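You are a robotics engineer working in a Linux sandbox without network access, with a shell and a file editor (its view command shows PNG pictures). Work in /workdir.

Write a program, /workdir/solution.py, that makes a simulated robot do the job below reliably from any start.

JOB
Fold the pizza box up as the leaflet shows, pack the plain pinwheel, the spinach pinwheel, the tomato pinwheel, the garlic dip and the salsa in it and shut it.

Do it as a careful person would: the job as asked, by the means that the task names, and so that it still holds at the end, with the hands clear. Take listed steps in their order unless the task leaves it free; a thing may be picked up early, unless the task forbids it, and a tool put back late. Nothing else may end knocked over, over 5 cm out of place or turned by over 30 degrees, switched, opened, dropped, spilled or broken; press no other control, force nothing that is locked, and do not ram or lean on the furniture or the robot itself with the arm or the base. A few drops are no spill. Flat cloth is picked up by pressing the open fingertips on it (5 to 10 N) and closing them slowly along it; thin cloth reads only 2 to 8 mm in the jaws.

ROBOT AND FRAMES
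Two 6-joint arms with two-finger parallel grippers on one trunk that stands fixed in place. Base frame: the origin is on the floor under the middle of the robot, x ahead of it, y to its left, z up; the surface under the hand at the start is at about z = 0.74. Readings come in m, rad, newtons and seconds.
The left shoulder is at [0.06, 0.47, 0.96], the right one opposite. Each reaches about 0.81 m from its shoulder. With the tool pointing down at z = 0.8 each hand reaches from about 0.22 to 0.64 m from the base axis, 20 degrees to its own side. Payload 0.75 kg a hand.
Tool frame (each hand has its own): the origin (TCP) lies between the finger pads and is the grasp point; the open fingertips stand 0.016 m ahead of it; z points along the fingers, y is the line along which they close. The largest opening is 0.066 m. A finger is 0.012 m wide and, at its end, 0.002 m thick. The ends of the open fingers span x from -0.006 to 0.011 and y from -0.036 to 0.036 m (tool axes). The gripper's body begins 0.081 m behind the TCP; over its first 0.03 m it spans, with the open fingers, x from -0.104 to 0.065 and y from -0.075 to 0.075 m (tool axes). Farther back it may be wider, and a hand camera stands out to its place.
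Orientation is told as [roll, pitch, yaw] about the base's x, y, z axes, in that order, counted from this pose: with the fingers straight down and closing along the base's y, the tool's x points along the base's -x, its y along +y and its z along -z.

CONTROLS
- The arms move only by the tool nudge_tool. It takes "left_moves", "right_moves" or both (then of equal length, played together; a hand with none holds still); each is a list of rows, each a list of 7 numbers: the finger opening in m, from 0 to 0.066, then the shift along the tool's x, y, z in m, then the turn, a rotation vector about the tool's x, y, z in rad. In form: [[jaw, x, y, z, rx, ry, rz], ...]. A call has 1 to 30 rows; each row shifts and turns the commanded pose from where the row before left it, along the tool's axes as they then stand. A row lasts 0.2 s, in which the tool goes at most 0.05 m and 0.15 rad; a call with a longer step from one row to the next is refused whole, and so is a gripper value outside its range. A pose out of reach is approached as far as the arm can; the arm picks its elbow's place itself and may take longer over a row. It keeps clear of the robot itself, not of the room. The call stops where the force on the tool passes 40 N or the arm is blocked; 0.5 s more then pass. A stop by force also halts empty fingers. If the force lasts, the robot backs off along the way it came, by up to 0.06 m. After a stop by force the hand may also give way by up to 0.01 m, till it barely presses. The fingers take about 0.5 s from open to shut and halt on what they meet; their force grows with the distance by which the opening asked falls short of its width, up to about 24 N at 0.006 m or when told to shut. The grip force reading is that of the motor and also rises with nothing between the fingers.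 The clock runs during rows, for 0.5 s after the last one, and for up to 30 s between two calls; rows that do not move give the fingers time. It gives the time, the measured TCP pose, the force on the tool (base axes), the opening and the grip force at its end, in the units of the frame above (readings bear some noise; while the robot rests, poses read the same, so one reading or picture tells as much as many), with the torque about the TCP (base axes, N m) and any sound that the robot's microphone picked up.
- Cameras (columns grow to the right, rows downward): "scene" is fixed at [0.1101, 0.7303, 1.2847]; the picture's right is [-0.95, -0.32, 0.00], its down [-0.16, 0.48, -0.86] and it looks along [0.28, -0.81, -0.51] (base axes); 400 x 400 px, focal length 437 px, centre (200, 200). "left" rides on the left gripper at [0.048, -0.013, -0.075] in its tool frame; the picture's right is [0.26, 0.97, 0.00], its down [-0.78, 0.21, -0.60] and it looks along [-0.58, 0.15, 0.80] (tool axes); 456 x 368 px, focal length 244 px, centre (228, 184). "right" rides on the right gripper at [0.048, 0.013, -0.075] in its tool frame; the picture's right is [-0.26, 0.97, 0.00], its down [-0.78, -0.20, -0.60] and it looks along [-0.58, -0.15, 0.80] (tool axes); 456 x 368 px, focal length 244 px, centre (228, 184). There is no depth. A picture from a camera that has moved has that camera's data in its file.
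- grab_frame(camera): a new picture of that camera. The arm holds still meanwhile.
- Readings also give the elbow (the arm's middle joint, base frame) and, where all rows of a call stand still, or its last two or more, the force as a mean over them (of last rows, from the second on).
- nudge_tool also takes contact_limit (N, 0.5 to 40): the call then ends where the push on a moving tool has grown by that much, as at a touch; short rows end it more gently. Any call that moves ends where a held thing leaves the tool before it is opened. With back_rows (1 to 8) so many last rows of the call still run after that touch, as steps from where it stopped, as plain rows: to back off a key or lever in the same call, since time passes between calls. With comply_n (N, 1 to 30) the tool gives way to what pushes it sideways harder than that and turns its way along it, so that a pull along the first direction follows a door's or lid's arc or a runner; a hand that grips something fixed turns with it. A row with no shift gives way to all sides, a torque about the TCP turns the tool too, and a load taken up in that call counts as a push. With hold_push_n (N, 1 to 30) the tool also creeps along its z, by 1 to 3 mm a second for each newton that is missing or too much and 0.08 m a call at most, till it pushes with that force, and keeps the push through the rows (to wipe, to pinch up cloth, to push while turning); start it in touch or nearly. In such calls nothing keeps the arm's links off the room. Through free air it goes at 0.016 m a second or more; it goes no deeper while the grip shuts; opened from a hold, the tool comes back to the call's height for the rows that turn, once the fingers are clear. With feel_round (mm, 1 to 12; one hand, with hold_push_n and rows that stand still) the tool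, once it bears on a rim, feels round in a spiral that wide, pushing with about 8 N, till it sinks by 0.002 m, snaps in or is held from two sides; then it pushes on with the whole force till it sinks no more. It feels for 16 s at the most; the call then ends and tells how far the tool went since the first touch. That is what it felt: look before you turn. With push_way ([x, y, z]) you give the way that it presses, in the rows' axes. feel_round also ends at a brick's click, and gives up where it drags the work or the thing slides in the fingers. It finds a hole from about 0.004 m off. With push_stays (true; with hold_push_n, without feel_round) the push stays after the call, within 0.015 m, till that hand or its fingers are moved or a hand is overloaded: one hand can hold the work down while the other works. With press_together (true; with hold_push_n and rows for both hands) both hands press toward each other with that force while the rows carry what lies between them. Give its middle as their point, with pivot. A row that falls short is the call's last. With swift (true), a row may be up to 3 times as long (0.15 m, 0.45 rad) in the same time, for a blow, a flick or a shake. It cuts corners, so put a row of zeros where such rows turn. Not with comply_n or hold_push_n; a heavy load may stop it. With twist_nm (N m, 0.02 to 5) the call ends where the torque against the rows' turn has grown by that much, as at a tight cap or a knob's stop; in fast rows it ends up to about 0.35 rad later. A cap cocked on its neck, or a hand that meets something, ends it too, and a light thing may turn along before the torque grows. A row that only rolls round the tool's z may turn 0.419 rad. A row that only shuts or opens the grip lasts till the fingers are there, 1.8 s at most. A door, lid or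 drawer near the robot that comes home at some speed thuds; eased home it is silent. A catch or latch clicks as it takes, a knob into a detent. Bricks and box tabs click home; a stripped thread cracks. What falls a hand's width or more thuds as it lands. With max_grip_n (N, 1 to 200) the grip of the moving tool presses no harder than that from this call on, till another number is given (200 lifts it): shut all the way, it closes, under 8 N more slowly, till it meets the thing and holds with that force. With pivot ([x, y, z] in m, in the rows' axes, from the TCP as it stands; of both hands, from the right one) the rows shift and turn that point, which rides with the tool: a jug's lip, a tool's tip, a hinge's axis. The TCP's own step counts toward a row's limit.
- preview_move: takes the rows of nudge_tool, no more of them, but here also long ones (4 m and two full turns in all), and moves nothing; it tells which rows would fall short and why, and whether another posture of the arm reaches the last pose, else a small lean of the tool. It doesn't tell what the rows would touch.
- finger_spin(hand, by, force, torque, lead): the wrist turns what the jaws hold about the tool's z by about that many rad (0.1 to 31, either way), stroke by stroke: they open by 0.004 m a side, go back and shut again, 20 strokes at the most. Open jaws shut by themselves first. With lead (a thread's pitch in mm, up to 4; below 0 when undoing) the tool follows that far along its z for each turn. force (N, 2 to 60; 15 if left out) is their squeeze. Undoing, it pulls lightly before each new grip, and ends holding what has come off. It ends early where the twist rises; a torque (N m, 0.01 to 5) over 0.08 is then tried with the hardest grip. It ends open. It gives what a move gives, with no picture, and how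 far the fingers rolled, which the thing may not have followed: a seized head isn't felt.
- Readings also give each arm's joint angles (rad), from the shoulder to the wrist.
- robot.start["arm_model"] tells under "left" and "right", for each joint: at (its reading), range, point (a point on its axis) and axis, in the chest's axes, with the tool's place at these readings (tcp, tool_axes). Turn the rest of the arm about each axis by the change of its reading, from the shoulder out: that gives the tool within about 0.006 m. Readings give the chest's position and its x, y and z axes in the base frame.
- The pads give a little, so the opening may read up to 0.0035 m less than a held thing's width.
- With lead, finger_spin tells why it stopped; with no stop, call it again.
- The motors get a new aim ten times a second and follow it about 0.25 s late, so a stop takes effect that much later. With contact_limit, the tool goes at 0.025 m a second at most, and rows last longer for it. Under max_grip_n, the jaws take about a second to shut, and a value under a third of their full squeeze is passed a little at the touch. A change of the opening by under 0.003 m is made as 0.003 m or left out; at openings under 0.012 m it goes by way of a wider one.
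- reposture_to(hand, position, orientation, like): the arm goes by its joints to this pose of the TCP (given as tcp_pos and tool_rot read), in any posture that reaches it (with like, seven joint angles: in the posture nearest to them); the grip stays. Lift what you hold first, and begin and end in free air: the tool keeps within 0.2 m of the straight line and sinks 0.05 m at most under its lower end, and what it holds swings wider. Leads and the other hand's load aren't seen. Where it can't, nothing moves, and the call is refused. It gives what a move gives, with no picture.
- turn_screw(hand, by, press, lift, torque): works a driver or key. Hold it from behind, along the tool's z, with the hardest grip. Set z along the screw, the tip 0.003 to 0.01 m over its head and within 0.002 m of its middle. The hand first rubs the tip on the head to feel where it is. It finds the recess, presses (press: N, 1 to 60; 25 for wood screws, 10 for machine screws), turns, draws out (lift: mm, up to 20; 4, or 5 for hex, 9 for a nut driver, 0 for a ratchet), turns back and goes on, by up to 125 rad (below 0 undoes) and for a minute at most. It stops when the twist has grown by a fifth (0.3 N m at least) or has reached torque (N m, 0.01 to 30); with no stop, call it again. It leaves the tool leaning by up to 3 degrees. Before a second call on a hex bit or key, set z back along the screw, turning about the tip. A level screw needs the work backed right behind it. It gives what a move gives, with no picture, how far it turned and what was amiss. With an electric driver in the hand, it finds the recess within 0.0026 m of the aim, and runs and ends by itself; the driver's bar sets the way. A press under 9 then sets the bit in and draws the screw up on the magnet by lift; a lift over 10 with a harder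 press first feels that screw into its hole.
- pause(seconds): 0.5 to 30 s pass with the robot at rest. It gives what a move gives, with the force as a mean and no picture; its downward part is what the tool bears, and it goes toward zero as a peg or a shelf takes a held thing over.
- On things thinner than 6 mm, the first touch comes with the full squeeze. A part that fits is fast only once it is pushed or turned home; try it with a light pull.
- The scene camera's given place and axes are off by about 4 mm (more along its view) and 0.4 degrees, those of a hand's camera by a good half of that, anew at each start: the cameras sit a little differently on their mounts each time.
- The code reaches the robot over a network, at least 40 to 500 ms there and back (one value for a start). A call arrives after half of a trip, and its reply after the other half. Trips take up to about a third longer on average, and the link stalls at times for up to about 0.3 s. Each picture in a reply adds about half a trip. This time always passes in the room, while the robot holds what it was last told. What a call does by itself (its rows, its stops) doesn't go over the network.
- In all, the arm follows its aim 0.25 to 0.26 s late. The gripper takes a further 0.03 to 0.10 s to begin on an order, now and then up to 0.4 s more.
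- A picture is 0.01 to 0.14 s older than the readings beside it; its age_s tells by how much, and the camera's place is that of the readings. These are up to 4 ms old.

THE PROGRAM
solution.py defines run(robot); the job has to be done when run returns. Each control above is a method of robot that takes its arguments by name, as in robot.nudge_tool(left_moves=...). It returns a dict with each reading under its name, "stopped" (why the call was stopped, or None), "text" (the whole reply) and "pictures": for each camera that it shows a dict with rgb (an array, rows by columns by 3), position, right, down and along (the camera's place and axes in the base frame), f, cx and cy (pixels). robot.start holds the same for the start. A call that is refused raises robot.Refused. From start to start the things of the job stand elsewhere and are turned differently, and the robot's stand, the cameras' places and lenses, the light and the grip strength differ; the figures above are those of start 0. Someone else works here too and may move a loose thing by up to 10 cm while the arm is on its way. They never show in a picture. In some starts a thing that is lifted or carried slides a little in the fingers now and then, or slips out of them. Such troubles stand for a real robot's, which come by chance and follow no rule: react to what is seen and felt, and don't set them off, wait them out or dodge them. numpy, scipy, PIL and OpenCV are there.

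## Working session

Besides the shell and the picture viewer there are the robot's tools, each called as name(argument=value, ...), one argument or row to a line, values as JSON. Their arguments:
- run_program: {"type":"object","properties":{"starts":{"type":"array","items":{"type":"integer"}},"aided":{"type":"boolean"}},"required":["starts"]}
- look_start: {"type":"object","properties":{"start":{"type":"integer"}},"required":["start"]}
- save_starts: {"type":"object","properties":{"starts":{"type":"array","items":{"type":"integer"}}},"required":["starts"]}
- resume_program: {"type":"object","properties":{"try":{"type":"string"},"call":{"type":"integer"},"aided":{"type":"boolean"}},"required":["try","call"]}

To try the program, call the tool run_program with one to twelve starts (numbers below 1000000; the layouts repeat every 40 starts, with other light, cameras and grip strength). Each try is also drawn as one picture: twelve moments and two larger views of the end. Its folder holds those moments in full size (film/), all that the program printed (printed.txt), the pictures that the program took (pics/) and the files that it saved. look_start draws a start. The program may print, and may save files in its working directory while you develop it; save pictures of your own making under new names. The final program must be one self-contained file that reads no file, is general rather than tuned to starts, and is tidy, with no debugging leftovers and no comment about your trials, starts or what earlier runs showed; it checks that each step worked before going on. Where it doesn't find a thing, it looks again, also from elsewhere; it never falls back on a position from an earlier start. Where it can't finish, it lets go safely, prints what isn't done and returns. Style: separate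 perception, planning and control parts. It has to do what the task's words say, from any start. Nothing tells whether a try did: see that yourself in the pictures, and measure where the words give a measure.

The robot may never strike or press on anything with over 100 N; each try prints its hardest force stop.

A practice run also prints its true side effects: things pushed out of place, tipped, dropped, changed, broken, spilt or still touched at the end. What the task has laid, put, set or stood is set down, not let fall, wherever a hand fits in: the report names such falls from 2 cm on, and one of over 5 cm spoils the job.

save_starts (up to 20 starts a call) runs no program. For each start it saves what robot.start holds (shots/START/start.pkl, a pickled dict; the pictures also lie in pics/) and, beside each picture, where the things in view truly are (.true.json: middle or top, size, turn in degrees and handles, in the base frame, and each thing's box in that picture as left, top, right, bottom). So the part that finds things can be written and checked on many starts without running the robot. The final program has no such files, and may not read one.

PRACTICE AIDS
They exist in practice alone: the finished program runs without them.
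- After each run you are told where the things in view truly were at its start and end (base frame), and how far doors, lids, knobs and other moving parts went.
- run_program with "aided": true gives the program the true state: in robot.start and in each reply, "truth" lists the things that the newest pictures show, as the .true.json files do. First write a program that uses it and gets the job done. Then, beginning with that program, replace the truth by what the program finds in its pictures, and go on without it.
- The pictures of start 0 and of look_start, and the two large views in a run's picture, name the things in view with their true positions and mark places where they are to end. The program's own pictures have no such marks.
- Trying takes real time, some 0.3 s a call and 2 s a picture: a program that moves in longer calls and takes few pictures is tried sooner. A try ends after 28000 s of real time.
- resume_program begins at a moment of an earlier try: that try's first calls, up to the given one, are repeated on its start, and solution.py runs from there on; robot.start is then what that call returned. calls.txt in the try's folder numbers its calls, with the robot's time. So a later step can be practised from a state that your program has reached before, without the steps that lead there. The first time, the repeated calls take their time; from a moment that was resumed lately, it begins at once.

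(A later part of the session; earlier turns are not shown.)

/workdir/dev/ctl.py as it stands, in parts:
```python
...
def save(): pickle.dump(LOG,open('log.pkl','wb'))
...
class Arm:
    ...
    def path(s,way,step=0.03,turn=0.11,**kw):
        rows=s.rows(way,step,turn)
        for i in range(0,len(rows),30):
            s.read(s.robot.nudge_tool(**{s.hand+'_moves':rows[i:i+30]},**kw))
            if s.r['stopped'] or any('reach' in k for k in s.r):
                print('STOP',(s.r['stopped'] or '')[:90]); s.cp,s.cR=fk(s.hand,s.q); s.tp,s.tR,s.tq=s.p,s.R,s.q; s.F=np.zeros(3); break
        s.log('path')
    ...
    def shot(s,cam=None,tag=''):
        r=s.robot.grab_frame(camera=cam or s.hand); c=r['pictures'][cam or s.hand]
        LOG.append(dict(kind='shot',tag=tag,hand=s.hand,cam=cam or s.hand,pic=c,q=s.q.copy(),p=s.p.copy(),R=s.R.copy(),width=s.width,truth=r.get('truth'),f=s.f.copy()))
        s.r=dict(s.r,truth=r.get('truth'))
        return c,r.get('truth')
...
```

```bash
cd /workdir; cat src/f_job.py
```

```text
# ======================================================================================
# THE JOB
# ======================================================================================

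GENTLE_GRIP = 4                  # newtons, well under what dents food
PACKING_PLACE = 0.375, -0.1, 0   # where both hands reach the box best once its walls stand
SPRUNG_OPEN = {"front wall": 53, "wall top": 50, "inner wall": 45}
AJAR = {"back wall": 70, "lid": 55}
STANDING = 76                    # degrees from which a wing or the flap finds its way into the box


class Hands(Workplace):
    """Carries out actions on the box."""

    holding = None

    def approach(self, option, hand):
        """Brings a hand to the start of its moves, and returns them as planned after a last look from there."""
        arm = self.arms[hand]
        for attempt in range(3):
            plan = option(self.box)
            misses = self.tracker.misses(hand, plan.contact, plan.panel)
            if self.tracker.doubt(misses) > 2.5:
                self.study(arm, [plan.contact], misses, 1.5, tries=2)
                plan = option(self.box)
            self.go(arm, plan.start.pose, plan.start.jaw)
            if self.box_is_elsewhere(arm):
                raise Trouble("the box is not where it was")
            fresh = option(self.box)
            sure = self.tracker.doubt(misses) < 2.5 + attempt
            if sure and np.linalg.norm((fresh.contact - plan.contact)[:3, 3]) < 0.012:
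                return fresh
        raise Trouble("the box does not keep its place")

    @contextmanager
    def doing(self, action, slip, creases, or_else=()):
        """Gets the hands ready for an action, and afterwards frees them and takes over its expected result."""
        spare, option, hold = self.room.choose(action, self.box)
        if spare < TOO_TIGHT:
            raise Trouble("there is no room for the hands")
        arm = self.arms[option(self.box).hand]
        other = self.arms[OTHER[arm.hand]]
        self.park(arm if hold else other)
        try:
            if hold:
                self.holding = self.approach(hold, other.hand)
                self.lead(other, self.holding["near"])
                other.relent()
            plan = self.approach(option, arm.hand)
            try:
                yield arm, plan
                self.lead(arm, plan["leave"], max_grip_n=200)
            except Trouble:
                slip = max(slip, 15)
                self.back_off(arm)
                raise
            finally:
                unchanged = {name: angle for name, angle in self.box.angles.items() if abs(plan.result.angles[name] - angle) > 22}
                self.tracker.expect(plan.result, slip, creases, or_else or unchanged)
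        finally:
            self.end_hold()

    def end_hold(self):
        holding, self.holding = self.holding, None
        if holding:
            self.arms[holding.hand].follow(holding["leave"])

    @staticmethod
    def lead(arm, way, **options):
        if not arm.follow(way, **options):
            raise Trouble(f"the {arm.hand} hand was stopped")

    def back_off(self, arm):
        """Opens the fingers and draws the hand back. If it is caught, the other hand lets the box go."""
        for _ in range(3):
            arm.move(jaw=np.clip(arm.width + 14, 24, OPEN), max_grip_n=200)
            if arm.move(arm.aim @ shift(z=-50)):
                return
            self.end_hold()

    def pinch(self, arm, plan, first_step=0, newtons=200):
        """Takes hold of a panel. Till the fingers have it, the box is expected to stay as it is."""
        result, plan.result = plan.result, self.box
        self.lead(arm, plan["near"][first_step:])
        arm.grip(newtons)
        if arm.width < 0.3:
            raise Trouble("the fingers missed the card")
        plan.result = result

    def lift(self, name):
        with self.doing(lifting(name), 6, {name: 9}) as (arm, plan):
            self.lead(arm, plan["near"])
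            arm.settle(1.2 if self.box.angles[name] < 5 else 3)
            self.lead(arm, plan["press"])
            self.lead(arm, plan["shut"], max_grip_n=5 if "ear" in name else 8)
            self.lead(arm, plan["work"])

    def squeeze(self, name):
        with self.doing(squeezing(name), 8, {name: 10, name.replace("side", "back ear"): 6}) as (arm, plan):
            self.lead(arm, plan["near"])
            self.lead(arm, plan["shut"], max_grip_n=200)
            arm.grip()
            self.lead(arm, plan["work"])

    def handle(self, action, creases, seconds=0.0, slip=9, or_else=()):
        with self.doing(action, slip, creases, or_else) as (arm, plan):
            self.pinch(arm, plan)
            self.lead(arm, plan["work"])
            if seconds:
                arm.wait(seconds)
            self.lead(arm, plan["back"])

    def bend_wing(self, wing, held=True):
        """Bends a wing as far as the gripper's body lets it. True if the card has not pried the jaws apart."""
        with self.doing(overbending_wing(wing, held), 9, {wing: 8, "back wall": 3, "lid": 3}) as (arm, plan):
            self.lead(arm, plan["near"][:-1])
            arm.settle(1.2)
            self.pinch(arm, plan, first_step=-1)
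            self.lead(arm, plan["work"])
            arm.wait(15)
            firm = arm.width < CARD + 0.5
            self.lead(arm, plan["back"])
            return firm

    def tip_back(self):
        """The front wall is held lightly and pressed on afterwards, since the strain works its tabs loose."""
        with self.doing(tipping_back(), 9, {"back wall": 10, "lid": 8}) as (arm, plan):
            self.pinch(arm, plan, newtons=20)
            self.lead(arm, plan["work"])
            arm.wait(10)
            self.lead(arm, plan["back"])
        with suppress(Trouble):
            self.press(pressing_wall_top(), 1)

    def tip_forward(self):
        with self.doing(tipping_forward(), 8, {"front wall": 8, "wall top": 2, "inner wall": 2}) as (arm, plan):
            self.pinch(arm, plan)
            self.lead(arm, plan["work"])
            arm.wait(10)
            half = len(plan["back"]) // 2
            self.lead(arm, plan["back"][:half])
            self.end_hold()
            self.lead(arm, plan["back"][half:])

    def roll(self):
        with self.doing(rolling_over(), 4, {"front wall": 1.5}, SPRUNG_OPEN) as (arm, plan):
            self.lead(arm, plan["near"])
            arm.insist(plan["work"], 6)
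            if arm.insist(plan["press"], 14)[2] < -6:
                raise Trouble("the ears do not give way")
            arm.insist(plan["curl"], 5)
            for step in plan["sink"] + plan["shut"]:
                self.lead(arm, [step])
            self._latch(arm, plan)

    def seat_tabs(self):
        with self.doing(seating_tabs(), 4, {"front wall": 1.5}, SPRUNG_OPEN) as (arm, plan):
            self.lead(arm, plan["near"])
            self._latch(arm, plan)

    def _latch(self, arm, plan):
        """A hard squeeze brings the tabs over their slots, and a light one draws them down till they click."""
        for newtons in (5, 9, 12):
            arm.grip()
            if arm.width < 11:
                break
            arm.move(push=down(newtons))
        else:
            raise Trouble("the inner wall does not go home")
        for force in (8, 11, 11):
            if self.clicks:
                break
            self.lead(arm, plan["regrip"], max_grip_n=200)
            arm.grip()
            arm.grip(force)
            for step in plan["draw"]:
                if not self.clicks and arm.pose[2, 3] > TABLE + 6 * MM:
                    self.lead(arm, [step])
            arm.move(arm.pose)

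    def press(self, action, seconds, creases=()):
        """Presses on the box, and tells how many millimetres above their aim the fingertips have stayed."""
        with self.doing(action, 2, creases) as (arm, plan):
            self.lead(arm, plan["near"])
            arm.wait(seconds)
            return (arm.pose - plan.contact)[2, 3] / MM

    def push_lid(self):
        with self.doing(pushing_lid(), 5, {"back wall": 7, "lid": 6}) as (arm, plan):
            self.lead(arm, plan["near"] + plan["work"])
            arm.wait(10)
            self.lead(arm, plan["back"])

    def push_lid_shut(self):
        """The lid is pushed over till it hovers above the front wall, the flap is tucked in, and the lid
        is pressed home. False if the wings have landed on the sides, and the lid has been let open again."""
        with self.doing(pushing_lid(shut=True), 5, {"back wall": 4, "lid": 4, "flap": 3}, AJAR) as (arm, plan):
            self.lead(arm, plan["near"] + plan["work"])
            if (arm.aim - arm.pose)[:3, 3] @ plan["work"][-1].box.frame("lid")[:3, 2] > 4.5 * MM:
                plan.result = self.box.bent({"back wall": 41, "lid": 17})
                plan.parts["leave"] = [Step(step.pose) for step in (plan["near"] + plan["work"])[::-1]]
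                return False
            self.lead(arm, plan["hover"])
            self.lead(self.left, self.holding["work"], pace=0.4)
            self.lead(arm, plan["enter"])
            self.lead(self.left, self.holding["ease"])
            self.lead(arm, plan["sink"])
            self.end_hold()
            self.lead(arm, plan["home"])
            arm.wait(5)
            return True

    def ferry(self, name):
        """Takes one of the goods to a free spot in the box and sets it down there."""
        arm = self.left
        taking, put = self._come_to(name)
        self.views_of_goods.clear()
        try:
            self.lead(arm, taking["near"][-1:], pace=0.5)
            if (arm.pose - arm.aim)[2, 3] > 7 * MM:
                raise Trouble(f"the fingers do not get down round the {name}")
            arm.grip(GENTLE_GRIP)
            self._feel_for(name)
            self.lead(arm, taking["leave"], pace=0.6)
            self._feel_for(name)
            self.go(arm, put(self.box).start.pose)
            self._feel_for(name)
            if self.box_is_elsewhere(arm):
                raise Trouble("the box is not where it was")
            putting = put(self.box)
            self.lead(arm, putting["near"], pace=0.5)
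            self._feel_for(name)
        except Trouble:
            self._put_back(taking)
            raise
        self.goods[name] = apply(putting.contact, HELD * MM) * [1, 1, 0] + Z * (TABLE + CARD * MM)
        self._let_go(putting["leave"])

    def _come_to(self, name):
        """Brings the open fingers just over one of the goods and sees on the way, and from there,
        that it has kept its place: (plan to take it, way to put it)."""
        arm = self.left
        for _ in range(6):
            foot = self.goods[name]
            take, put = ferrying(self.room, foot, self.others(name), self.tray, self.box)
            self.go(arm, take(foot, self.box).start.pose)
            if name not in self.spot(foot, 0.13):
                self.seek(name, foot)
            elif np.linalg.norm(self.goods[name] - foot) < 0.012:
                taking = take(self.goods[name], self.box)
                self.lead(arm, taking["near"][:-1])
                arm.settle(2)
                if self.lies_at(self.goods[name]):
                    return taking, put
                self.lead(arm, taking["near"][:1])
                self.seek(name, foot)
        raise Trouble(f"the {name} does not keep its place")

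    def _feel_for(self, name):
        self.left.loaded = 2 * RADIUS - 8 < self.left.width < 2 * RADIUS + 4
        if not self.left.loaded:
            raise Trouble(f"the {name} is not in the fingers")

    def _put_back(self, taking):
        arm = self.left
        if arm.loaded:
            with suppress(Trouble):
                self.go(arm, taking["leave"][0].pose)
            arm.move(shift(z=(taking.contact - arm.aim)[2, 3] / MM) @ arm.aim, pace=0.5)
        self._let_go([Step(arm.aim, 58), Step(shift(z=50) @ arm.aim)])

    def _let_go(self, way):
        self.left.loaded = False
        self.lead(self.left, way[:1] * 3)
        self.lead(self.left, way[1:], max_grip_n=200)

    def lay_flat(self, name):
        """Pushes one of the goods over if it has come to stand on its edge."""
        face = self.on_edge(name)
        if face is not None:
            _, option, _ = self.room.choose(toppling(face, self.others(name)), self.box, TOO_TIGHT)
            if option:
                plan = option(self.box)
                self.go(self.left, plan.start.pose, 0)
                self.views_of_goods.clear()
                self.lead(self.left, plan["near"] + plan["leave"], pace=0.5)

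    def shove(self, action):
        with self.doing(action, 15, {}) as (arm, plan):
            self.lead(arm, plan["near"])
            self.lead(arm, plan["work"], pace=0.7)

    def make_room(self, needs, liked):
        """Moves the box if the hands lack room for the coming actions, given as (action, crease angles)
        with the next one first; True if it did."""
        spares = [self.room.choose(action, self.box.bent(angles))[0] for action, angles in needs]
        room = self.room.room_for(self.box)
        first, least = spares[0], min(*spares, room + AMPLE / 2)
        if least > ENOUGH and room > 0:
            return False
        for moving, move in ((carrying, partial(self.handle, creases={})), (dragging, self.shove)):
            if moving(self.box, self.box.floor).options:
                spare, place = self.room.place_for(needs, liked, self.box, partial(moving, self.box))
                if place is not None and min(first, room) > 0 and apart(place, self.box.floor) < 0.012:
                    return False
                if spare > max(least + 3, TOO_TIGHT) or spare > TOO_TIGHT > first:
                    move(moving(self.box, place))
                    return True
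            if first > 0:
                break
        return len(needs) > 1 and first <= 0 and self.make_room(needs[:1], liked)


class Job(Hands):
    """The leaflet's steps. Each looks at what the box is like and does the next thing, till its goal is seen to be met."""

    def __init__(self, robot):
        super().__init__(robot)
        self.bends_owed = dict.fromkeys(WINGS, 3)      # tries that are left to bend each wing with a firm grip
        self.tried, self.in_order, self.lid_pressed, self.ear_tried = Counter(), False, False, False

    def achieve(self, step, creases, tries, goal):
        for attempt in range(tries):
            try:
                if attempt and creases:
                    self.check(self.right, creases)
                if step():
                    return
            except Trouble as trouble:
                print(f"{goal}: {trouble}; trying again")
        raise Trouble(f"could not {goal}")

    def get_bearings(self):
        self.achieve(self.survey, (), 3, "find the blank and the tray")

    def raise_sides(self):
        def ease(side):
            ear = side + " back ear"
            return min(self.room.choose(lifting(ear), self.box)[0], self.room.choose(tilting(side), self.box.bent({ear: 20}))[0], 5)

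        for side in sorted(SIDES, key=ease, reverse=True):
            self.achieve(partial(self._raise_side, side), [side + " side", side + " back ear"], 24, f"fold the {side} side up")

    def _raise_side(self, side):
        wall, ear = side + " side", side + " back ear"
        angle = self.box.angles[wall]
        if angle > 79:
            return True
        stages = [(lifting(ear), {}), (tilting(side), {ear: 20}), (lifting(wall), {wall: 20}),
                  (squeezing(wall), {wall: 32}), (overbending(wall), {wall: 62})]
        ear_ready = self.box.angles[ear] > (21 if self.ear_tried else 12)     # an ear that got away is lifted higher
        stage = 4 if angle > 48 else 3 if angle > 28 else 2 if angle > 12 else int(ear_ready)
        self.ear_tried = stage == 1
        if self.make_room([(stages[stage][0], {})] + stages[stage + 1:], (0.37 - 0.02 * SIDES[side], -0.2, 0)):
            self.ear_tried = False
            return False
        if stage in (0, 2):
            self.lift(wall if stage else ear)
        elif stage == 1:
            self.handle(tilting(side), {wall: 8, ear: 5}, 8)
        elif stage == 3:
            self.squeeze(wall)
        else:
            self.handle(overbending(wall), {wall: 5, ear: 14, side + " front ear": 5}, 12)

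    def turn_ears_in(self, end):
        for side in SIDES:
            self.achieve(partial(self._turn_ear_in, side, end), [f"{side} {end} ear"], 8, f"turn the {side} {end} ear in")

    def _turn_ear_in(self, side, end):
        ear = f"{side} {end} ear"
        if self.box.angles[ear] > 72:
            return True
        ears = [f"{side} {end} ear" for side in SIDES]
        liked = (0.36, -0.22, 0) if end == "front" else PACKING_PLACE
        if not self.make_room([(rolling(name), {}) for name in ears if self.box.angles[name] <= 72], liked):
            self.handle(rolling(ear), {ear: 6}, 10 if end == "front" else 4)

    def roll_front_wall(self):
        self.achieve(self._roll_front_wall, ["front wall", "inner wall"], 20, "roll the front wall over")

    def _roll_front_wall(self):
        angles = self.box.angles
        if self.clicks:
            self.tracker.lock({**ROLLED, **UPRIGHT})
            self.press(pressing_wall_top(), 1)
            return True
        if angles["front wall"] > 80:      # nothing but its tabs can keep it so upright
            self.tracker.expect(self.box.bent(ROLLED), 2, {"wall top": 6, "inner wall": 6})
            self.press(pressing_wall_top(), 1)
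            return None if self.clicks else self.seat_tabs()
        flat = angles["front wall"] < 14
        needs = [(tipping_forward(), {}), (rolling_over(), {"front wall": 25})] if flat else [(rolling_over(), {})]
        if not self.make_room(needs, (0.38, -0.15, 0)):
            return self.tip_forward() if flat else self.roll()

    def raise_lid_flaps(self):
        for name in (*WINGS, "flap"):
            self.achieve(partial(self._raise_lid_part, name), [name, "back wall", "lid"], 12, f"fold the {name} up")

    def _lid_needs(self, raised):
        angles, needs = self.box.angles, []
        for wing in WINGS:
            if angles[wing] < 45:
                needs += [(raising_wing(wing), raised), (overbending_wing(wing), {**raised, wing: 60})]
            elif not self._stands(wing):
                needs += [(overbending_wing(wing), raised)]
        wings_up = {**raised, "far wing": 84, "near wing": 84}
        return needs + [(raising_flap(), wings_up), (pushing_lid(), {**wings_up, "flap": 84})] + self._packing_needs()

    @staticmethod
    def _packing_needs():
        opened = {"back wall": 41, "lid": 10, "flap": 84, "far wing": 84, "near wing": 84}
        return [(setting_down(SPOTS[0]), opened), (setting_down(SPOTS[-1]), opened), (pushing_lid(shut=True), opened)]

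    def _lifts_lid(self, least):
        """If the lid slopes by less than some degrees, tips the box back to bend the back wall; True if it had to."""
        if self.box.angles["back wall"] + self.box.angles["lid"] > least:
            return False
        if not self.make_room([(tipping_back(), {})] + self._lid_needs({"back wall": 28, "lid": 0}), PACKING_PLACE):
            self.tip_back()
        return True

    def _stands(self, name):
        return self.box.angles[name] > STANDING and not self.bends_owed.get(name)

    def _raise_lid_part(self, name):
        if self._stands(name):
            return True
        needs, untouched = self._lid_needs({}), self.box.angles["far wing"] < 20
        if self._lifts_lid(21 if untouched else 12) or self.make_room(needs, PACKING_PLACE):
            return False
        if self.room.choose(needs[0][0], self.box)[0] < TOO_TIGHT and self._lifts_lid(21):
            return False
        if name == "flap" or self.box.angles[name] < 45:
            self.handle(needs[0][0], {name: 8, "back wall": 3, "lid": 3}, 10 if name == "flap" else 1)
        else:
            self.bends_owed[name] = 0 if self.bend_wing(name) else max(self.bends_owed[name] - 1, 0)

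    def raise_back_wall(self):
        self.achieve(self._raise_back_wall, ["back wall", "lid"], 7, "fold the back wall up")
        with suppress(Trouble):
            self.press(pressing_wall_top(), 1)

    def _raise_back_wall(self):
        if self.box.angles["back wall"] > 35:
            return True
        cramped = self.room.choose(pushing_lid(), self.box)[0] < TOO_TIGHT
        if not self._lifts_lid(20 if cramped else 8) and not self.make_room([(pushing_lid(), {})], PACKING_PLACE):
            self.push_lid()

    def pack(self):
        self.achieve(lambda: not self.make_room(self._packing_needs(), PACKING_PLACE), ["back wall"], 5, "make room for packing")
        self.park(self.right)
        self.achieve(self._pack_next, (), 20, "pack the five things")

    def _pack_next(self):
        if not self.in_order:
            with suppress(Trouble):
                self.find_tray(self.tray[:3, 3])
            self.spot(self.tray[:3, 3], 0.2)
        if not self.in_order and self.tried:
            self.find_box(self.left)
            self.look_at(self.left, self.box.floor[:3, 3], (0.22, 0.34))
            self.spot(self.box.floor[:3, 3], 0.2)
        waiting = [name for name in GOODS if not (name in self.tried and name in self.goods and self.in_box(self.goods[name]))]
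        if not waiting:
            return True
        name, self.in_order = waiting[0], False
        self.tried[name] += 1
        if self.tried[name] > 2:
            self.lay_flat(name)
        if self.tried[name] > 1 or name not in self.goods:
            self.seek(name, self.goods.get(name, self.tray[:3, 3]))
        self.ferry(name)
        self.seek(name, self.box.floor[:3, 3])
        self.in_order = True

    def shut(self):
        self.achieve(self._shut, ["back wall", "lid"], 16, "shut the lid")

    def _shut(self):
        slope, pressed, self.lid_pressed = self.box.angles["back wall"] + self.box.angles["lid"], self.lid_pressed, False
        if pressed and slope > 177:
            return True
        if slope > 168:
            self.lid_pressed = self.press(pressing_lid(), 10, {"back wall": 3, "lid": 4}) < 10
        elif any(self.bends_owed.values()):
            wing = max(WINGS, key=self.bends_owed.get)
            if not self.make_room([(overbending_wing(wing, held=False), {})], PACKING_PLACE):
                self.bends_owed[wing] -= 1
                self.bend_wing(wing, held=False)
        elif not self.make_room([(pushing_lid(shut=True), {})], PACKING_PLACE) and not self.push_lid_shut():
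            self.bends_owed = dict.fromkeys(WINGS, 1)

    def clear_hands(self):
        for arm in (self.left, self.right):
            for _ in range(3):
                try:
                    self.park(arm)
                    break
                except Trouble:
                    with suppress(Trouble):
                        self.back_off(arm)
                        arm.move(shift(z=40) @ arm.aim)


def run(robot):
    job = Job(robot)
    stages = [("find the blank and the tray", job.get_bearings),
              ("fold the sides up", job.raise_sides),
              ("turn the front ears in", partial(job.turn_ears_in, "front")),
              ("roll the front wall over", job.roll_front_wall),
              ("turn the back ears in", partial(job.turn_ears_in, "back")),
              ("fold the lid's wings and flap up", job.raise_lid_flaps),
              ("fold the back wall up", job.raise_back_wall),
              ("pack the pinwheels and the dips", job.pack),
              ("shut the lid", job.shut)]
    try:
        while stages:
            stages[0][1]()
            print("Done:", stages.pop(0)[0])
    except Trouble as trouble:
        print(f"Stopped: {trouble}. Not done: {'; '.join(name for name, _ in stages)}.")
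    finally:
        job.clear_hands()
```

```bash
cd /workdir; python3 - <<'E'
from PIL import Image, ImageDraw
W=Image.new('RGB',(1200,780))
for i,s in enumerate(range(1012,1024)):
    im=Image.open(f'runs/092_start{s}/film.png').convert('RGB').crop((190,690,490,950))
    ImageDraw.Draw(im).text((3,3),str(s),fill=(255,0,0))
    W.paste(im,((i%4)*300,(i//4)*260))
W.save('tmp/m092.png')
E
cat src/c_plan2.py
```

```text
# ---- what a hand does to the box -----------------------------------------------------
# Each function here turns some choices and the box as it is into a Plan.

class Plan:
    """One hand's moves for one action, in named parts. `contact` is the hand's pose when it takes
    hold of `panel`, `result` is the box as it should be afterwards, and `close` are solids that
    the fingers may come within a few millimetres of."""

    def __init__(self, hand, panel, contact, result, close=(), **parts):
        self.hand, self.panel, self.contact, self.result, self.parts = hand, panel, contact, result, parts
        self.close, self.samples = close, []
        jaw = max(step.jaw or 0 for part in parts.values() for step in part)
        for part in parts.values():
            for k, step in enumerate(part):
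                jaw = jaw if step.jaw is None else step.jaw
                if k % 4 == 0 or k == len(part) - 1:
                    self.samples.append(step._replace(jaw=jaw))
        self.start = self.samples[0]

    def __getitem__(self, part):
        return self.parts[part]


def sprung_back(angle):
    """The angle that a crease keeps when it has been held at `angle` for some seconds."""
    return float(np.clip(0.64 * (angle - 11.5), 0, 85))


def edge_lift(name, flip, along, box):
    """One finger presses the card down just inside a crease while the other drags the panel's edge up."""
    crease, angle, length = box.crease(name), box.angles[name], PANELS[name].length
    inner = max(-12, length - 62.3)
    width, level = length * np.cos(np.radians(angle)) - inner, -1.8
    first = level if angle < 5 else 1

    def at(up, lean, opening, jaw=None, newtons=0):
        return Step(at_crease(crease, inner, along, up + CARD / 2, 90 + lean, flip, offset=opening / 2),
                    jaw, down(newtons, flip * 10))

    return Plan("right", name, at(0, level, OPEN).pose, box.bent({name: angle + 12}),
                near=[at(55, level, OPEN, OPEN), at(8 + length * np.sin(np.radians(angle)), level, OPEN)],
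                press=[at(4, level, OPEN), at(0, level, OPEN), at(0, level, OPEN, None, 11), at(0, level, OPEN, None, 22)]
                + ([at(0, first, width + 3, width + 3, 22)] if angle >= 5 else []),
                shut=[at(0, first, width, 0, 22)],
                work=[at(0, lean, width, None, 22 - lean / 3.5) for lean in (*steps(first, 12, 2), *steps(12, 42, 3.5))],
                leave=[at(1, 25, OPEN, OPEN), at(35, 17, OPEN)])


def squeeze_up(name, flip, along, box):
    """One finger stands on the floor while the other pushes a slanting wall upright; both then bend it further.
    The hand rises as it closes, since the wall's edge hardly slides on the finger till it is steep."""
    crease, jaws = box.crease(name), (16, 26, 34, 44, OPEN)

    def at(jaw, above=0):
        inner, up, newtons = (np.interp(jaw, jaws, way) for way in ((1, 5, 3, -4, -7), (8, 8, 4.5, 0, 0), (0, 2, 4, 6, 6)))
        return Step(at_crease(crease, inner, along, up + above + CARD / 2, 90, flip, offset=jaw / 2),
                    jaw, FREE if above else down(newtons, flip * jaw / 3))

    def held(angle):
        return Step(shift(z=np.interp(angle, (90, 110), (4, 18))) @ on_panel(crease, angle, 4, along, flip))

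    return Plan("right", name, at(OPEN).pose, box.bent({name: 62}),
                near=[at(OPEN, above) for above in (70, 14, 5, 1, 0, 0)],
                shut=[at(jaw) for jaw in steps(OPEN, 16, 4)] + [held(90)._replace(jaw=0)],
                work=[held(angle) for angle in (*steps(90, 132, 4), *steps(132, 90, 7))],
                leave=[at(50, 3), at(OPEN, 70)])


Grasp = namedtuple("Grasp", "panel out along flip skew angle", defaults=(0.0, None))
SCOOP = 47
DOUBLE_WALL = 6.9


def handling(grasp, course, box, push=FREE):
    """The right hand pinches a panel, which thereby takes the grasp's angle if it has one, and
    leads the box through the shapes of a course: there, and back to where the card is slack."""
    name, extra = grasp.panel, DOUBLE_WALL * (grasp.panel == "front wall")
    grip = shift(z=extra / 2) @ on_panel(np.eye(4), 0, grasp.out, grasp.along, grasp.flip, grasp.skew)
    held = box if grasp.angle is None else box.bent({name: grasp.angle})
    there, back, result = course(held)
    contact = held.frame(name) @ grip
    if grasp.angle == SCOOP:
        result = result.bent({name: max(box.angles[name], sprung_back(SCOOP))})
    if grasp.angle == SCOOP and box.angles[name] < 26:      # too low to be taken straight along its slope
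        length = PANELS[name].length
        near = [Step(at_crease(box.crease(name), out, grasp.along, up, 50, grasp.flip, grasp.skew, offset=-15), 30)
                for out, up in ((length + 38, 50), (length + 14, 7), (length + 9, 5), (length - 15, 4.5))] + [Step(contact, 12)]
    else:
        entry = pose(contact[:3, :3], (box.frame(name) @ grip)[:3, 3])
        near = [Step(entry @ shift(z=-70), 38 + extra, box=box), Step(entry), Step(contact, 15 + extra)]
    there = [Step(shape.frame(name) @ grip, None, push * min(1, k / 3), shape) for k, shape in enumerate(there)]
    back = [Step(shape.frame(name) @ grip, None, push * (1 - k / len(back)), shape) for k, shape in enumerate(back, 1)]
    last = (there + back)[-1].pose
    return Plan("right", name, contact, result, near=near, work=there, back=back,
                leave=[Step(last, 28 + extra), Step(last @ shift(z=-55))])


def morph(box, angles, most=5):
    """The shapes on the way from a box's own angles to some others."""
    widest = max(abs(angle - box.angles[name]) for name, angle in angles.items())
    return [box.bent({name: box.angles[name] + k * (angle - box.angles[name]) for name, angle in angles.items()})
            for k in steps(0, 1, most / max(widest, 1e-6))]


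def slide(place, box):
    shapes = [box.placed(blend(box.floor, place, k)) for k in steps(0, 1, 0.1)]
    return shapes, [], shapes[-1]


def bend(tops, box):
    slack = {name: max(sprung_back(top - 4), min(box.angles[name], top + 11.5)) for name, top in tops.items()}
    return morph(box, tops), morph(box.bent(tops), slack, 8), box.bent(slack)


def wing_bend(wing, box):
    """A wing is let go from beyond upright, since friction then leaves it a little further in."""
    return morph(box, {wing: 146.6}), morph(box.bent({wing: 146.6}), {wing: 97}, 8), box.bent({wing: 85})


def tip(name, top, slack, box):
    """The box is tipped up about one of the floor's creases, whose panel stays on the table."""
    crease = box.crease(name)

    def shape(tilt, angle):
        return box.bent({name: angle}).placed(crease @ turn(Y, tilt) @ inverse(crease) @ box.floor)

    return ([shape(tilt, max(tilt, box.angles[name])) for tilt in steps(0, top, 4)],
            [shape(tilt, max(tilt, slack)) for tilt in steps(top, 0, 5)], box.bent({name: slack}))


def hold_down(hand, spot, lean, heading, jaw, box, newtons=21):
    """Both fingertips press on a spot of the box; the hand's back leans to the side `heading` degrees from the box's u."""
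    contact = box.floor @ shift(*spot) @ turn(Z, heading + 180) @ turn(Y, -lean) @ DOWN @ shift(x=-8.2 if lean else 0)
    return Plan(hand, "floor", contact, box,
                near=[Step(shift(z=75) @ contact, jaw, box=box), Step(shift(z=12) @ contact), Step(contact, box=box)]
                + [Step(contact, None, down(newtons * k)) for k in (0, 0.35, 0.7, 1)],
                leave=[Step(contact, None, down(newtons * k)) for k in (0.6, 0.3, 0)]
                + [Step(shift(z=z) @ contact) for z in (3, 7)] + [Step(shift(z=30) @ contact @ shift(z=-60))])


def drag(spot, lean, heading, place, box):
    """Both fingertips press on the card and take it along over the table."""
    hold = hold_down("right", spot, lean, heading, OPEN, box, 16)
    work = [Step(shape.floor @ inverse(box.floor) @ hold.contact, None, down(16), shape) for shape in slide(place, box)[0]]
    return Plan("right", "floor", hold.contact, box.placed(place), near=hold["near"], work=work,
                leave=[Step(work[-1].pose), Step(shift(z=60) @ work[-1].pose)])


ROLLED = {"front wall": 89.5, "wall top": 86, "inner wall": 94}
UPRIGHT = {f"{side} {part}": 89.5 for side in SIDES for part in ("side", "front ear")}


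def tab_moves(along, flip, skew, box):
    """The fingers take both walls higher up, so that friction can draw the inner one down."""
    def at(z, jaw, newtons=0):
        return Step(at_crease(box.crease("front wall"), -3, along, z, 90, flip, skew), jaw, down(newtons))

    return dict(regrip=[at(3.5, 15), at(15, 15)], draw=[at(15, 0, newtons) for newtons in (8, 12, 16, 20)],
                leave=[at(10, 30), Step(at(10, 30).pose @ shift(z=-70))])


def tab_seat(along, flip, skew, box):
    moves = tab_moves(along, flip, skew, box)
    low = moves["regrip"][0].pose
    return Plan("right", "front wall", low, box.bent({**ROLLED, **UPRIGHT}),
                near=[Step(low @ shift(z=-80), 44), Step(low @ shift(z=-15)), Step(low)], **moves)


def roll_over(along, flip, skew, box):
    """One finger pushes the front wall up and the inner wall over, presses close to the crease till
    the ears have drawn the sides upright, and takes the inner wall down. The other finger has come to
    lie outside the front wall by then, and both squeeze the tabs along the floor into their slots."""
    crease, (wall0, top0, inner0) = box.crease("front wall"), (box.angles[name] for name in ROLLED)
    curl0 = top0 + inner0

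    def place(x, z, rise, jaw, lean, push):
        return Step(at_crease(crease, x, along, z, rise, flip, lean, offset=jaw / 2), jaw, push)

    def at(wall, curl, out, newtons=0.0, away=0.0):
        bent = max(inner0 + min(13, (curl - curl0) / 2), curl - 95)
        shape = box.bent({"front wall": wall, "wall top": curl - bent, "inner wall": bent})
        inner, heading = inverse(crease) @ shape.frame("inner wall"), wall + curl
        x, _, z = apply(inner, np.array([out, 0, -CARD / 2 - away - np.interp(heading, (90, 150), (7, 2))]) * MM) / MM
        rise = np.interp(heading, (60, 140, 180, 205, 230), (48, 55, 68, 78, 90))
        behind = np.interp(heading, (120, 190, 220), (14, 9, 2.5)) + 49 * np.cos(np.radians(wall))
        jaw = np.clip((behind - x) / np.sin(np.radians(rise)), 4, OPEN)
        level = np.interp(heading, (150, 165, 200, 225), (1, 0, 0.5, 0))
        return place(x, z, rise, jaw, skew * np.interp(heading, (60, 200), (0.3, 1)),
                     pushing(crease[:3, :3] @ inner[:3, 2] * newtons * [level, level, 1], flip * jaw / 2))

    bow = max(20, curl0 + 10)
    rising = [at(wall0 + k * (91 - wall0), curl0 + k * (bow - curl0), 37, 5 * k * k) for k in steps(0, 1, 0.1)]
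    sinking = [place(-36, z, 90, 38, skew, down(newtons, flip * 19)) for z, newtons in ((14, 5), (7, 4), (3.5, 4))]
    shut = [place(2 - jaw, 3.5, 90, jaw, skew, down(2, flip * jaw / 2)) for jaw in steps(38, 9, 4)]
    return Plan("left", "inner wall", at(wall0, curl0, 37).pose, box.bent({**ROLLED, **UPRIGHT}),
                near=[at(wall0, curl0, out, 0, away) for out, away in ((80, 12), (48, 12), (37, 4))] + rising,
                work=[at(91, curl, 37, 5) for curl in steps(bow, max(bow, 62), 11)],
                press=[at(*mark) for mark in ((89, 70, 31, 7), (88, 78, 25, 9), (88, 86, 20, 11), (88, 94, 17, 13),
                                              (88, 100, 16, 15), (89, 104, 16, 15), (89, 104, 16, 15))],
                curl=[at(*mark) for mark in ((89, 108, 22, 11), (89, 114, 28, 9), (89, 122, 33, 8), (89, 135, 37, 7))],
                sink=sinking, shut=shut, **tab_moves(along, flip, skew, box))


SHUT = {"back wall": 88.5, "lid": 92.5, "flap": 90, "far wing": 88, "near wing": 88}


def lid_push(shut, across, skew, box):
    """Both fingertips push the lid from behind: first at its far end, then near its crease, so
    that the back wall is upright before the lid bends over it. To `shut` it, they go on from there."""
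    wall, lid = box.angles["back wall"], box.angles["lid"]

    def at(wall, lid, away=0.0, newtons=0.0):
        shape, slope = box.bent({"back wall": wall, "lid": lid}), wall + lid
        out = np.interp(slope, (15, 28, 40, 62, 85, 125, 165), (170, 150, 150, 110, 48, 55, 66))
        rise = np.interp(slope, (35, 62, 90, 130, 168), (8, 22, 42, 56, 62))
        x, _, z = apply(inverse(box.crease("back wall")) @ shape.frame("lid"), np.array([out, 0, -CARD / 2 - away]) * MM) / MM
        hand = at_crease(box.crease("back wall"), x, across, z, rise, 1, skew * np.cos(np.radians(rise))) @ turn(Z, -90)
        push = shape.frame("lid")[:3, 2] * newtons + box.floor[:3, 1] * min(newtons, 3) * 0.3
        return Step(hand @ shift(x=1.3), 50, pushing(push), shape)

    upright, near = max(lid, 20), [Step(at(wall, lid, 12).pose @ shift(z=-50), 50, box=box), at(wall, lid, 12)]
    work = [at(wall + k * (91 - wall), lid + k * (upright - lid), newtons=2 * k) for k in steps(0, 1, 0.07)]
    if shut:
        return Plan("right", "lid", at(wall, lid).pose, box.bent(SHUT), near=near,
                    work=work + [at(90, angle, newtons=np.interp(angle, (30, 54), (2, 3.2))) for angle in steps(upright, 54, 3)],
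                    hover=[at(90, angle, newtons=np.interp(angle, (54, 70), (3.2, 4))) for angle in steps(54, 72, 3)],
                    enter=[at(90, 77, newtons=5), at(90, 82, newtons=7)], sink=[at(90, 86, newtons=8)],
                    home=[at(90, 90, newtons=9), at(90, 90, newtons=20)],
                    leave=[at(90, 90, newtons=newtons) for newtons in (12, 6, 3, 0, 0)]
                    + [at(90, 90, away) for away in (2, 4, 7, 11, 30)] + [Step(at(90, 90, 70).pose @ shift(z=-40))])
    rest = {"back wall": 41, "lid": max(lid, 10)}
    back = [at(91 + k * (rest["back wall"] - 91), upright + k * (rest["lid"] - upright)) for k in steps(0, 1, 0.1)]
    return Plan("right", "lid", at(wall, lid).pose, box.bent(rest), near=near, work=work, back=back,
                leave=[Step(back[-1].pose @ shift(z=-60))])


CARRY_HEIGHT = 70


def round_disc(foot, heading, lean):
    """The left hand with its pads on either side of a disc; its fingers point `heading` degrees off the way from its shoulder."""
    above = pose(position=foot + Z * (HEIGHT / 2 + 3) * MM)
    return above @ turn(Z, heading) @ pose(leaning("left", foot, lean)[:3, :3]) @ shift(*-HELD)


def walls(box):
    return box_blocks(box, CARD / 2)[1:]


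def pick_up(heading, lean, beside, foot, box):
    """The left hand takes a disc from between other things."""
    contact = round_disc(foot, heading, lean)
    above = shift(z=CARRY_HEIGHT) @ contact
    in_box = np.abs(apply(inverse(box.floor), foot)[:2]).max() < 0.1
    way_in = [above @ shift(z=-25), shift(z=35) @ contact] if in_box else [contact @ shift(z=-70), contact @ shift(z=-25)]
    return Plan("left", "floor", contact, box, beside + walls(box),
                near=[Step(way_in[0], OPEN), Step(way_in[1]), Step(contact)], leave=[Step(above)])


def set_down(spot, heading, lean, beside, box):
    """The left hand lowers the disc that it holds onto a spot of the box's floor."""
    contact = round_disc(apply(box.floor, np.array([*spot, CARD / 2]) * MM), heading, lean)
    above = shift(z=CARRY_HEIGHT) @ contact
    return Plan("left", "floor", contact, box, beside + walls(box),
                near=[Step(above), Step(shift(z=30) @ contact), Step(contact)], leave=[Step(contact, 58), Step(above)])


def topple(face, heading, lean, beside, box):
    """The left fingertips push over a disc that stands on its edge, so that this face comes to lie on top."""
    def at(out, up=0):
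        place = face[:3, 3] + (face[:3, 2] * out + Z * (11 + up)) * MM
        return Step(pose(position=place) @ turn(Z, heading) @ pose(leaning("left", place, lean)[:3, :3]), 0)

    return Plan("left", "floor", at(0).pose, box, beside + walls(box),
                near=[at(38, 70), at(38), at(0), at(-28)], leave=[at(-28, 70)])


def flap_tuck(across, lean, box):
    """The left fingertips keep the box from sliding away, and later push the flap in over the front wall."""
    def at(v, z, newtons=0.0):
        hand = box.floor @ shift(across, v, z) @ turn(Z, -90) @ turn(Y, -lean) @ DOWN @ shift(x=1.3)
        return Step(hand, 44, pushing(-box.floor[:3, 1] * newtons))

    return Plan("left", "floor", at(88, 61).pose, box,
                near=[at(160, 95), at(114, 42), at(105, 40)],
                work=[at(115, 42), at(115, 61), at(102, 61), at(93, 61, 1), at(85, 61, 2)],
                ease=[at(93, 61, 1)], leave=[at(118, 64), at(165, 105)])
```

View /workdir/tmp/m092.png

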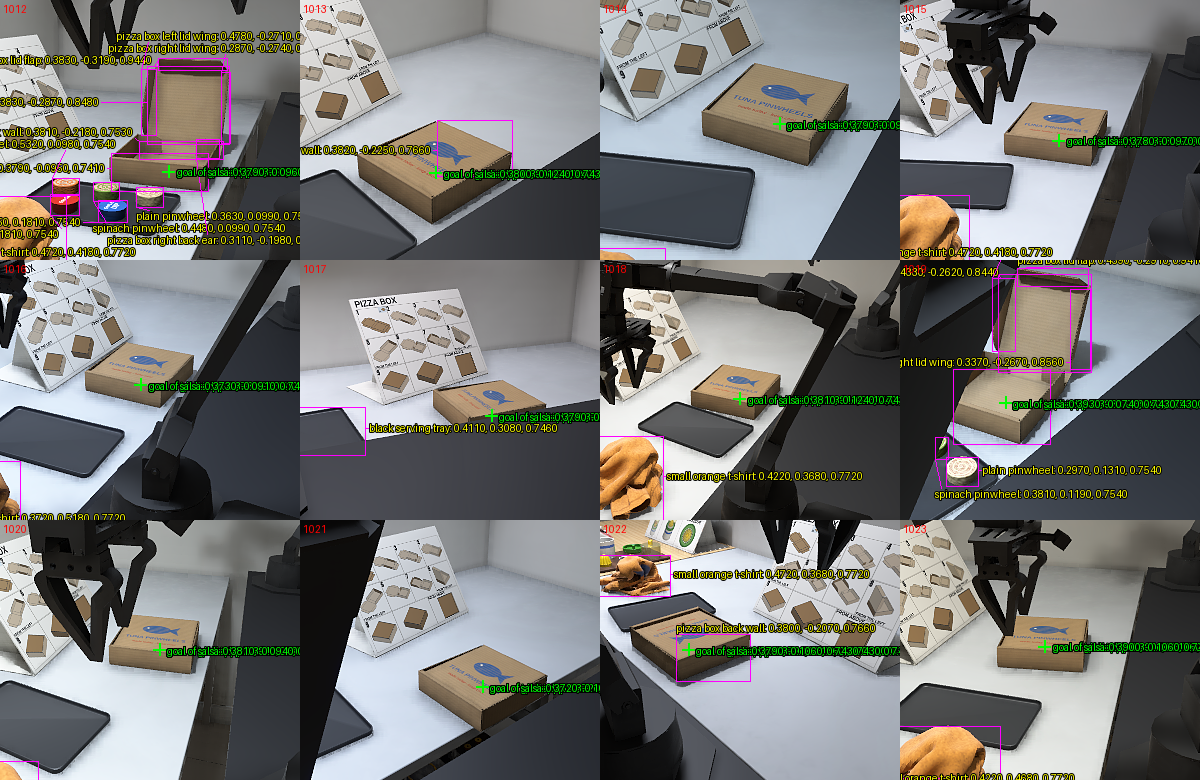

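View /workdir/runs/092_start1012/film.png

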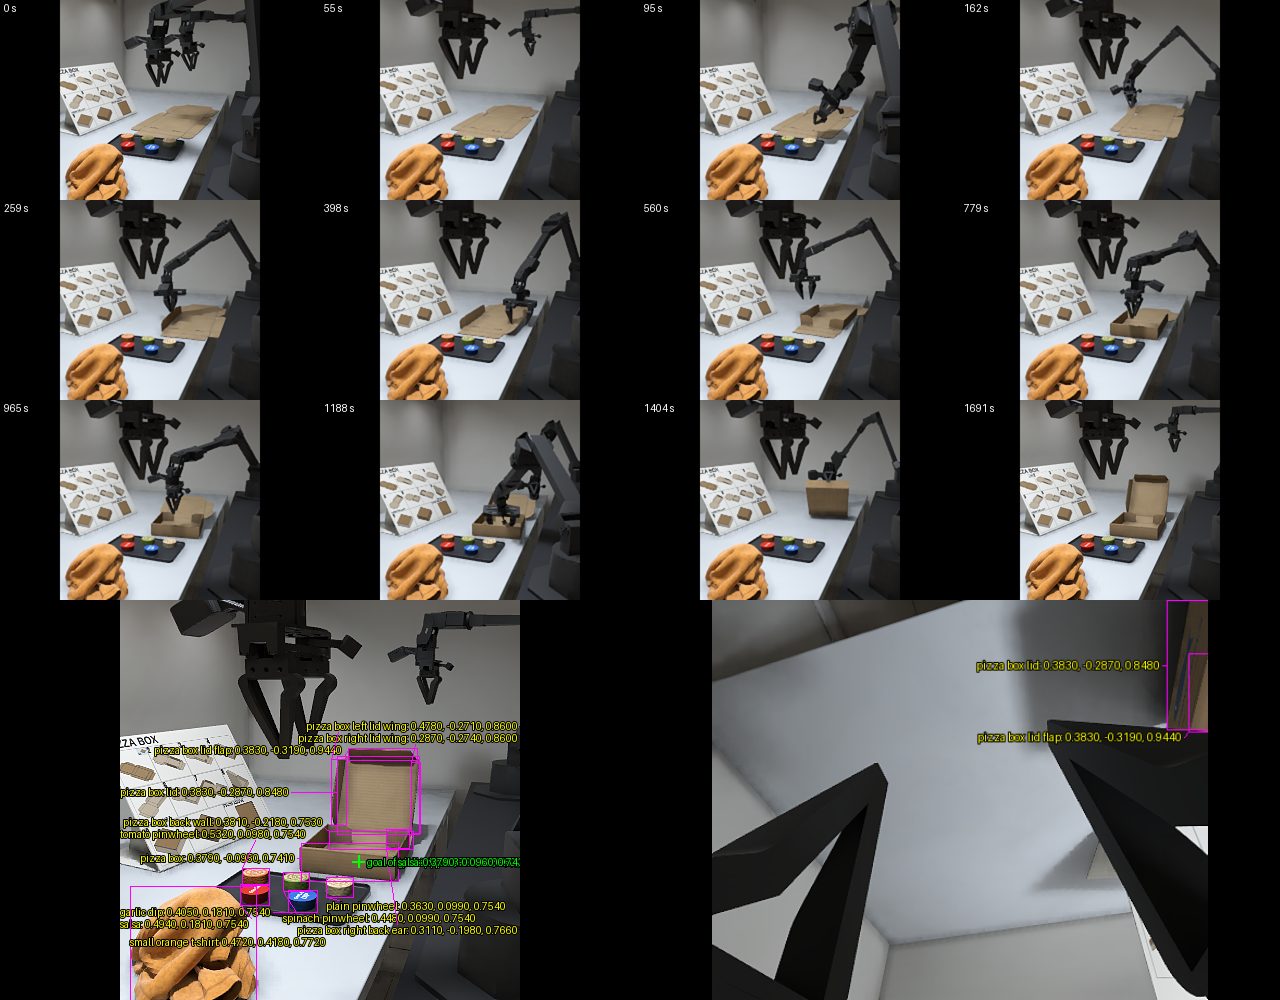

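```bash
cd /workdir; wc -l runs/092_start1012/calls.txt runs/092_start1019/calls.txt; sed -n '440,680p' runs/092_start1012/calls.txt | awk '{printf "%s | ", $0} END {print ""}' | sed 's/nudge_tool/N/g; s/grab_frame/G/g' | cut -c1-7000; cat dev/replay.py
```

```text
  634 runs/092_start1012/calls.txt
  631 runs/092_start1019/calls.txt
 1265 total
440 1076.0 s N | 441 1082.7 s N | 442 1083.4 s N | 443 1083.5 s G | 444 1085.7 s N | 445 1086.7 s N | 446 1092.1 s N | 447 1093.7 s pause | 448 1097.0 s N | 449 1098.6 s N | 450 1101.2 s N | 451 1108.2 s N | 452 1110.0 s N | 453 1110.0 s G | 454 1117.1 s N | 455 1118.5 s N | 456 1118.6 s G | 457 1121.3 s N | 458 1127.6 s N | 459 1127.7 s G | 460 1129.4 s N | 461 1130.2 s N | 462 1131.0 s N | 463 1132.3 s N | 464 1133.2 s N | 465 1136.4 s N | 466 1152.0 s pause | 467 1155.4 s N | 468 1157.0 s N | 469 1159.6 s N | 470 1162.3 s N | 471 1162.4 s G | 472 1163.3 s G | 473 1169.7 s N | 474 1169.7 s G | 475 1174.4 s N | 476 1174.5 s G | 477 1178.1 s N | 478 1179.7 s N | 479 1179.8 s G | 480 1182.5 s N | 481 1188.2 s N | 482 1188.3 s G | 483 1190.7 s N | 484 1191.7 s N | 485 1197.1 s N | 486 1198.7 s pause | 487 1202.1 s N | 488 1203.7 s N | 489 1206.3 s N | 490 1213.2 s N | 491 1214.0 s N | 492 1214.1 s G | 493 1242.5 s N | 494 1244.2 s N | 495 1244.2 s G | 496 1246.9 s N | 497 1252.6 s N | 498 1252.7 s G | 499 1254.3 s N | 500 1255.1 s N | 501 1255.9 s N | 502 1256.7 s N | 503 1257.5 s N | 504 1258.3 s N | 505 1259.2 s N | 506 1262.4 s N | 507 1278.0 s pause | 508 1281.5 s N | 509 1283.1 s N | 510 1285.7 s N | 511 1289.4 s N | 512 1289.5 s G | 513 1294.9 s N | 514 1295.0 s G | 515 1324.4 s N | 516 1326.0 s N | 517 1326.1 s G | 518 1328.8 s N | 519 1334.7 s N | 520 1334.8 s G | 521 1336.9 s N | 522 1337.9 s N | 523 1344.5 s N | 524 1355.0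 s pause | 525 1358.8 s N | 526 1360.4 s N | 527 1363.0 s N | 528 1365.8 s N | 529 1365.9 s G | 530 1374.4 s N | 531 1376.6 s N | 532 1383.3 s N | 533 1385.3 s N | 534 1385.4 s G | 535 1387.9 s N | 536 1388.9 s N | 537 1393.8 s N | 538 1404.4 s pause | 539 1408.5 s N | 540 1410.1 s N | 541 1413.2 s N | 542 1413.3 s G | 543 1415.2 s N | 544 1415.3 s G | 545 1418.3 s N | 546 1419.8 s pause | 547 1422.4 s N | 548 1427.6 s N | 549 1427.7 s G | 550 1430.6 s N | 551 1430.7 s G | 552 1436.7 s N | 553 1443.4 s N | 554 1446.2 s N | 555 1446.2 s G | 556 1449.1 s N | 557 1454.5 s N | 558 1454.6 s G | 559 1461.0 s N | 560 1471.6 s pause | 561 1474.4 s N | 562 1475.5 s N | 563 1478.2 s N | 564 1482.6 s N | 565 1482.7 s G | 566 1486.4 s N | 567 1486.5 s G | 568 1491.7 s N | 569 1493.0 s N | 570 1493.1 s G | 571 1496.1 s N | 572 1501.2 s N | 573 1501.3 s G | 574 1506.2 s N | 575 1516.7 s pause | 576 1519.3 s N | 577 1520.5 s N | 578 1523.1 s N | 579 1526.3 s N | 580 1526.3 s G | 581 1530.6 s N | 582 1530.7 s G | 583 1536.0 s N | 584 1537.4 s N | 585 1537.5 s G | 586 1541.1 s N | 587 1545.9 s N | 588 1546.1 s G | 589 1551.1 s N | 590 1561.7 s pause | 591 1564.3 s N | 592 1565.5 s N | 593 1568.0 s N | 594 1571.2 s N | 595 1571.2 s G | 596 1575.2 s N | 597 1576.6 s N | 598 1576.7 s G | 599 1579.6 s N | 600 1584.6 s N | 601 1584.7 s G | 602 1589.6 s N | 603 1600.2 s pause | 604 1602.8 s N | 605 1603.9 s N | 606 1606.5 s N | 607 1608.7 s N | 608 1608.8 s G | 609 1612.4 s N | 610 1612.5 s G | 611 1618.3 s N | 612 1619.5 s N | 613 1619.6 s G | 614 1623.0 s N | 615 1627.9 s N | 616 1628.0 s G | 617 1632.9 s N | 618 1643.5 s pause | 619 1646.2 s N | 620 1647.6 s N | 621 1650.2 s N | 622 1654.1 s N | 623 1654.2 s G | 624 1661.4 s N | 625 1663.2 s N | 626 1670.2 s N | 627 1674.6 s N | 628 1674.7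 s G | 629 1677.3 s N | 630 1678.2 s N | 631 1680.8 s N | 632 1682.4 s N | 633 1689.2 s N | 634 1691.1 s N | 
# replay.py RUN_start [upto]: feeds the survey pictures of an unaided run to the tracker in src/
import sys,glob,json,numpy as np
from PIL import Image
exec(''.join(open(f).read() for f in sorted(glob.glob('/workdir/src/*.py'))))
def shot(f):
    j=json.load(open(f[:-4]+'.json')); j['rgb']=np.array(Image.open(f).convert('RGB')); return j
def place_of(j):
    T=pose(np.array([j['right'],j['down'],j['along']]).T,j['position']); T[:3,:3]=Rotation.from_matrix(T[:3,:3]).as_matrix(); return T
def tracker_for(d):
    import pickle
    st0=pickle.load(open(sorted(glob.glob('/workdir/shots/*/start.pkl'))[0],'rb')); tr=Tracker(st0)
    for h in SIGN:
        j=shot(f'{d}/pics/000_{h}.png'); tr.lens[h]=j['f'],np.array([j['cx'],j['cy']])-.5,j['rgb'].shape[:2]
    return tr
if __name__=='__main__':
    r,s=sys.argv[1].split('_'); d=f'/workdir/runs/{int(r):03d}_start{s}'; tr=tracker_for(d); keep={}
    for k,f in enumerate(sorted(glob.glob(d+'/pics/*[tf]t.png')+glob.glob(d+'/pics/*right.png'))[2:int(sys.argv[2]) if len(sys.argv)>2 else 60]):
        h=f.split('_')[-1][:-4]; j=shot(f); q=arm_joints(h,place_of(j)@inverse(tr.mount[h]))
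        si=tr.sight(h,q,np.zeros(6),66,j['rgb']); v=tr.correct(si,0.2 if k==0 else 0)
        print(f.split('/')[-1][:5],v[:4],'m%.0f s%.1f z%.0f'%(tr.last.matched,tr.last.stray,tr.last.surprise),np.round(tr.state[:2]*1e3),end=' | ' if k%2==0 else '\n')
        cam=tr.camera(h,q); o=outline_of(tr.box,cam); im=j['rgb'].copy(); im[si.picture.misfit(o.drawn)&grown(o.drawn,14)]=(255,0,255)
        im[si.picture.open^grown(si.picture.open,-1)]=(0,255,0); keep[f.split('/')[-1][:3]]=im
    import pickle; pickle.dump(keep,open('/workdir/tmp/keep.pkl','wb'))
```

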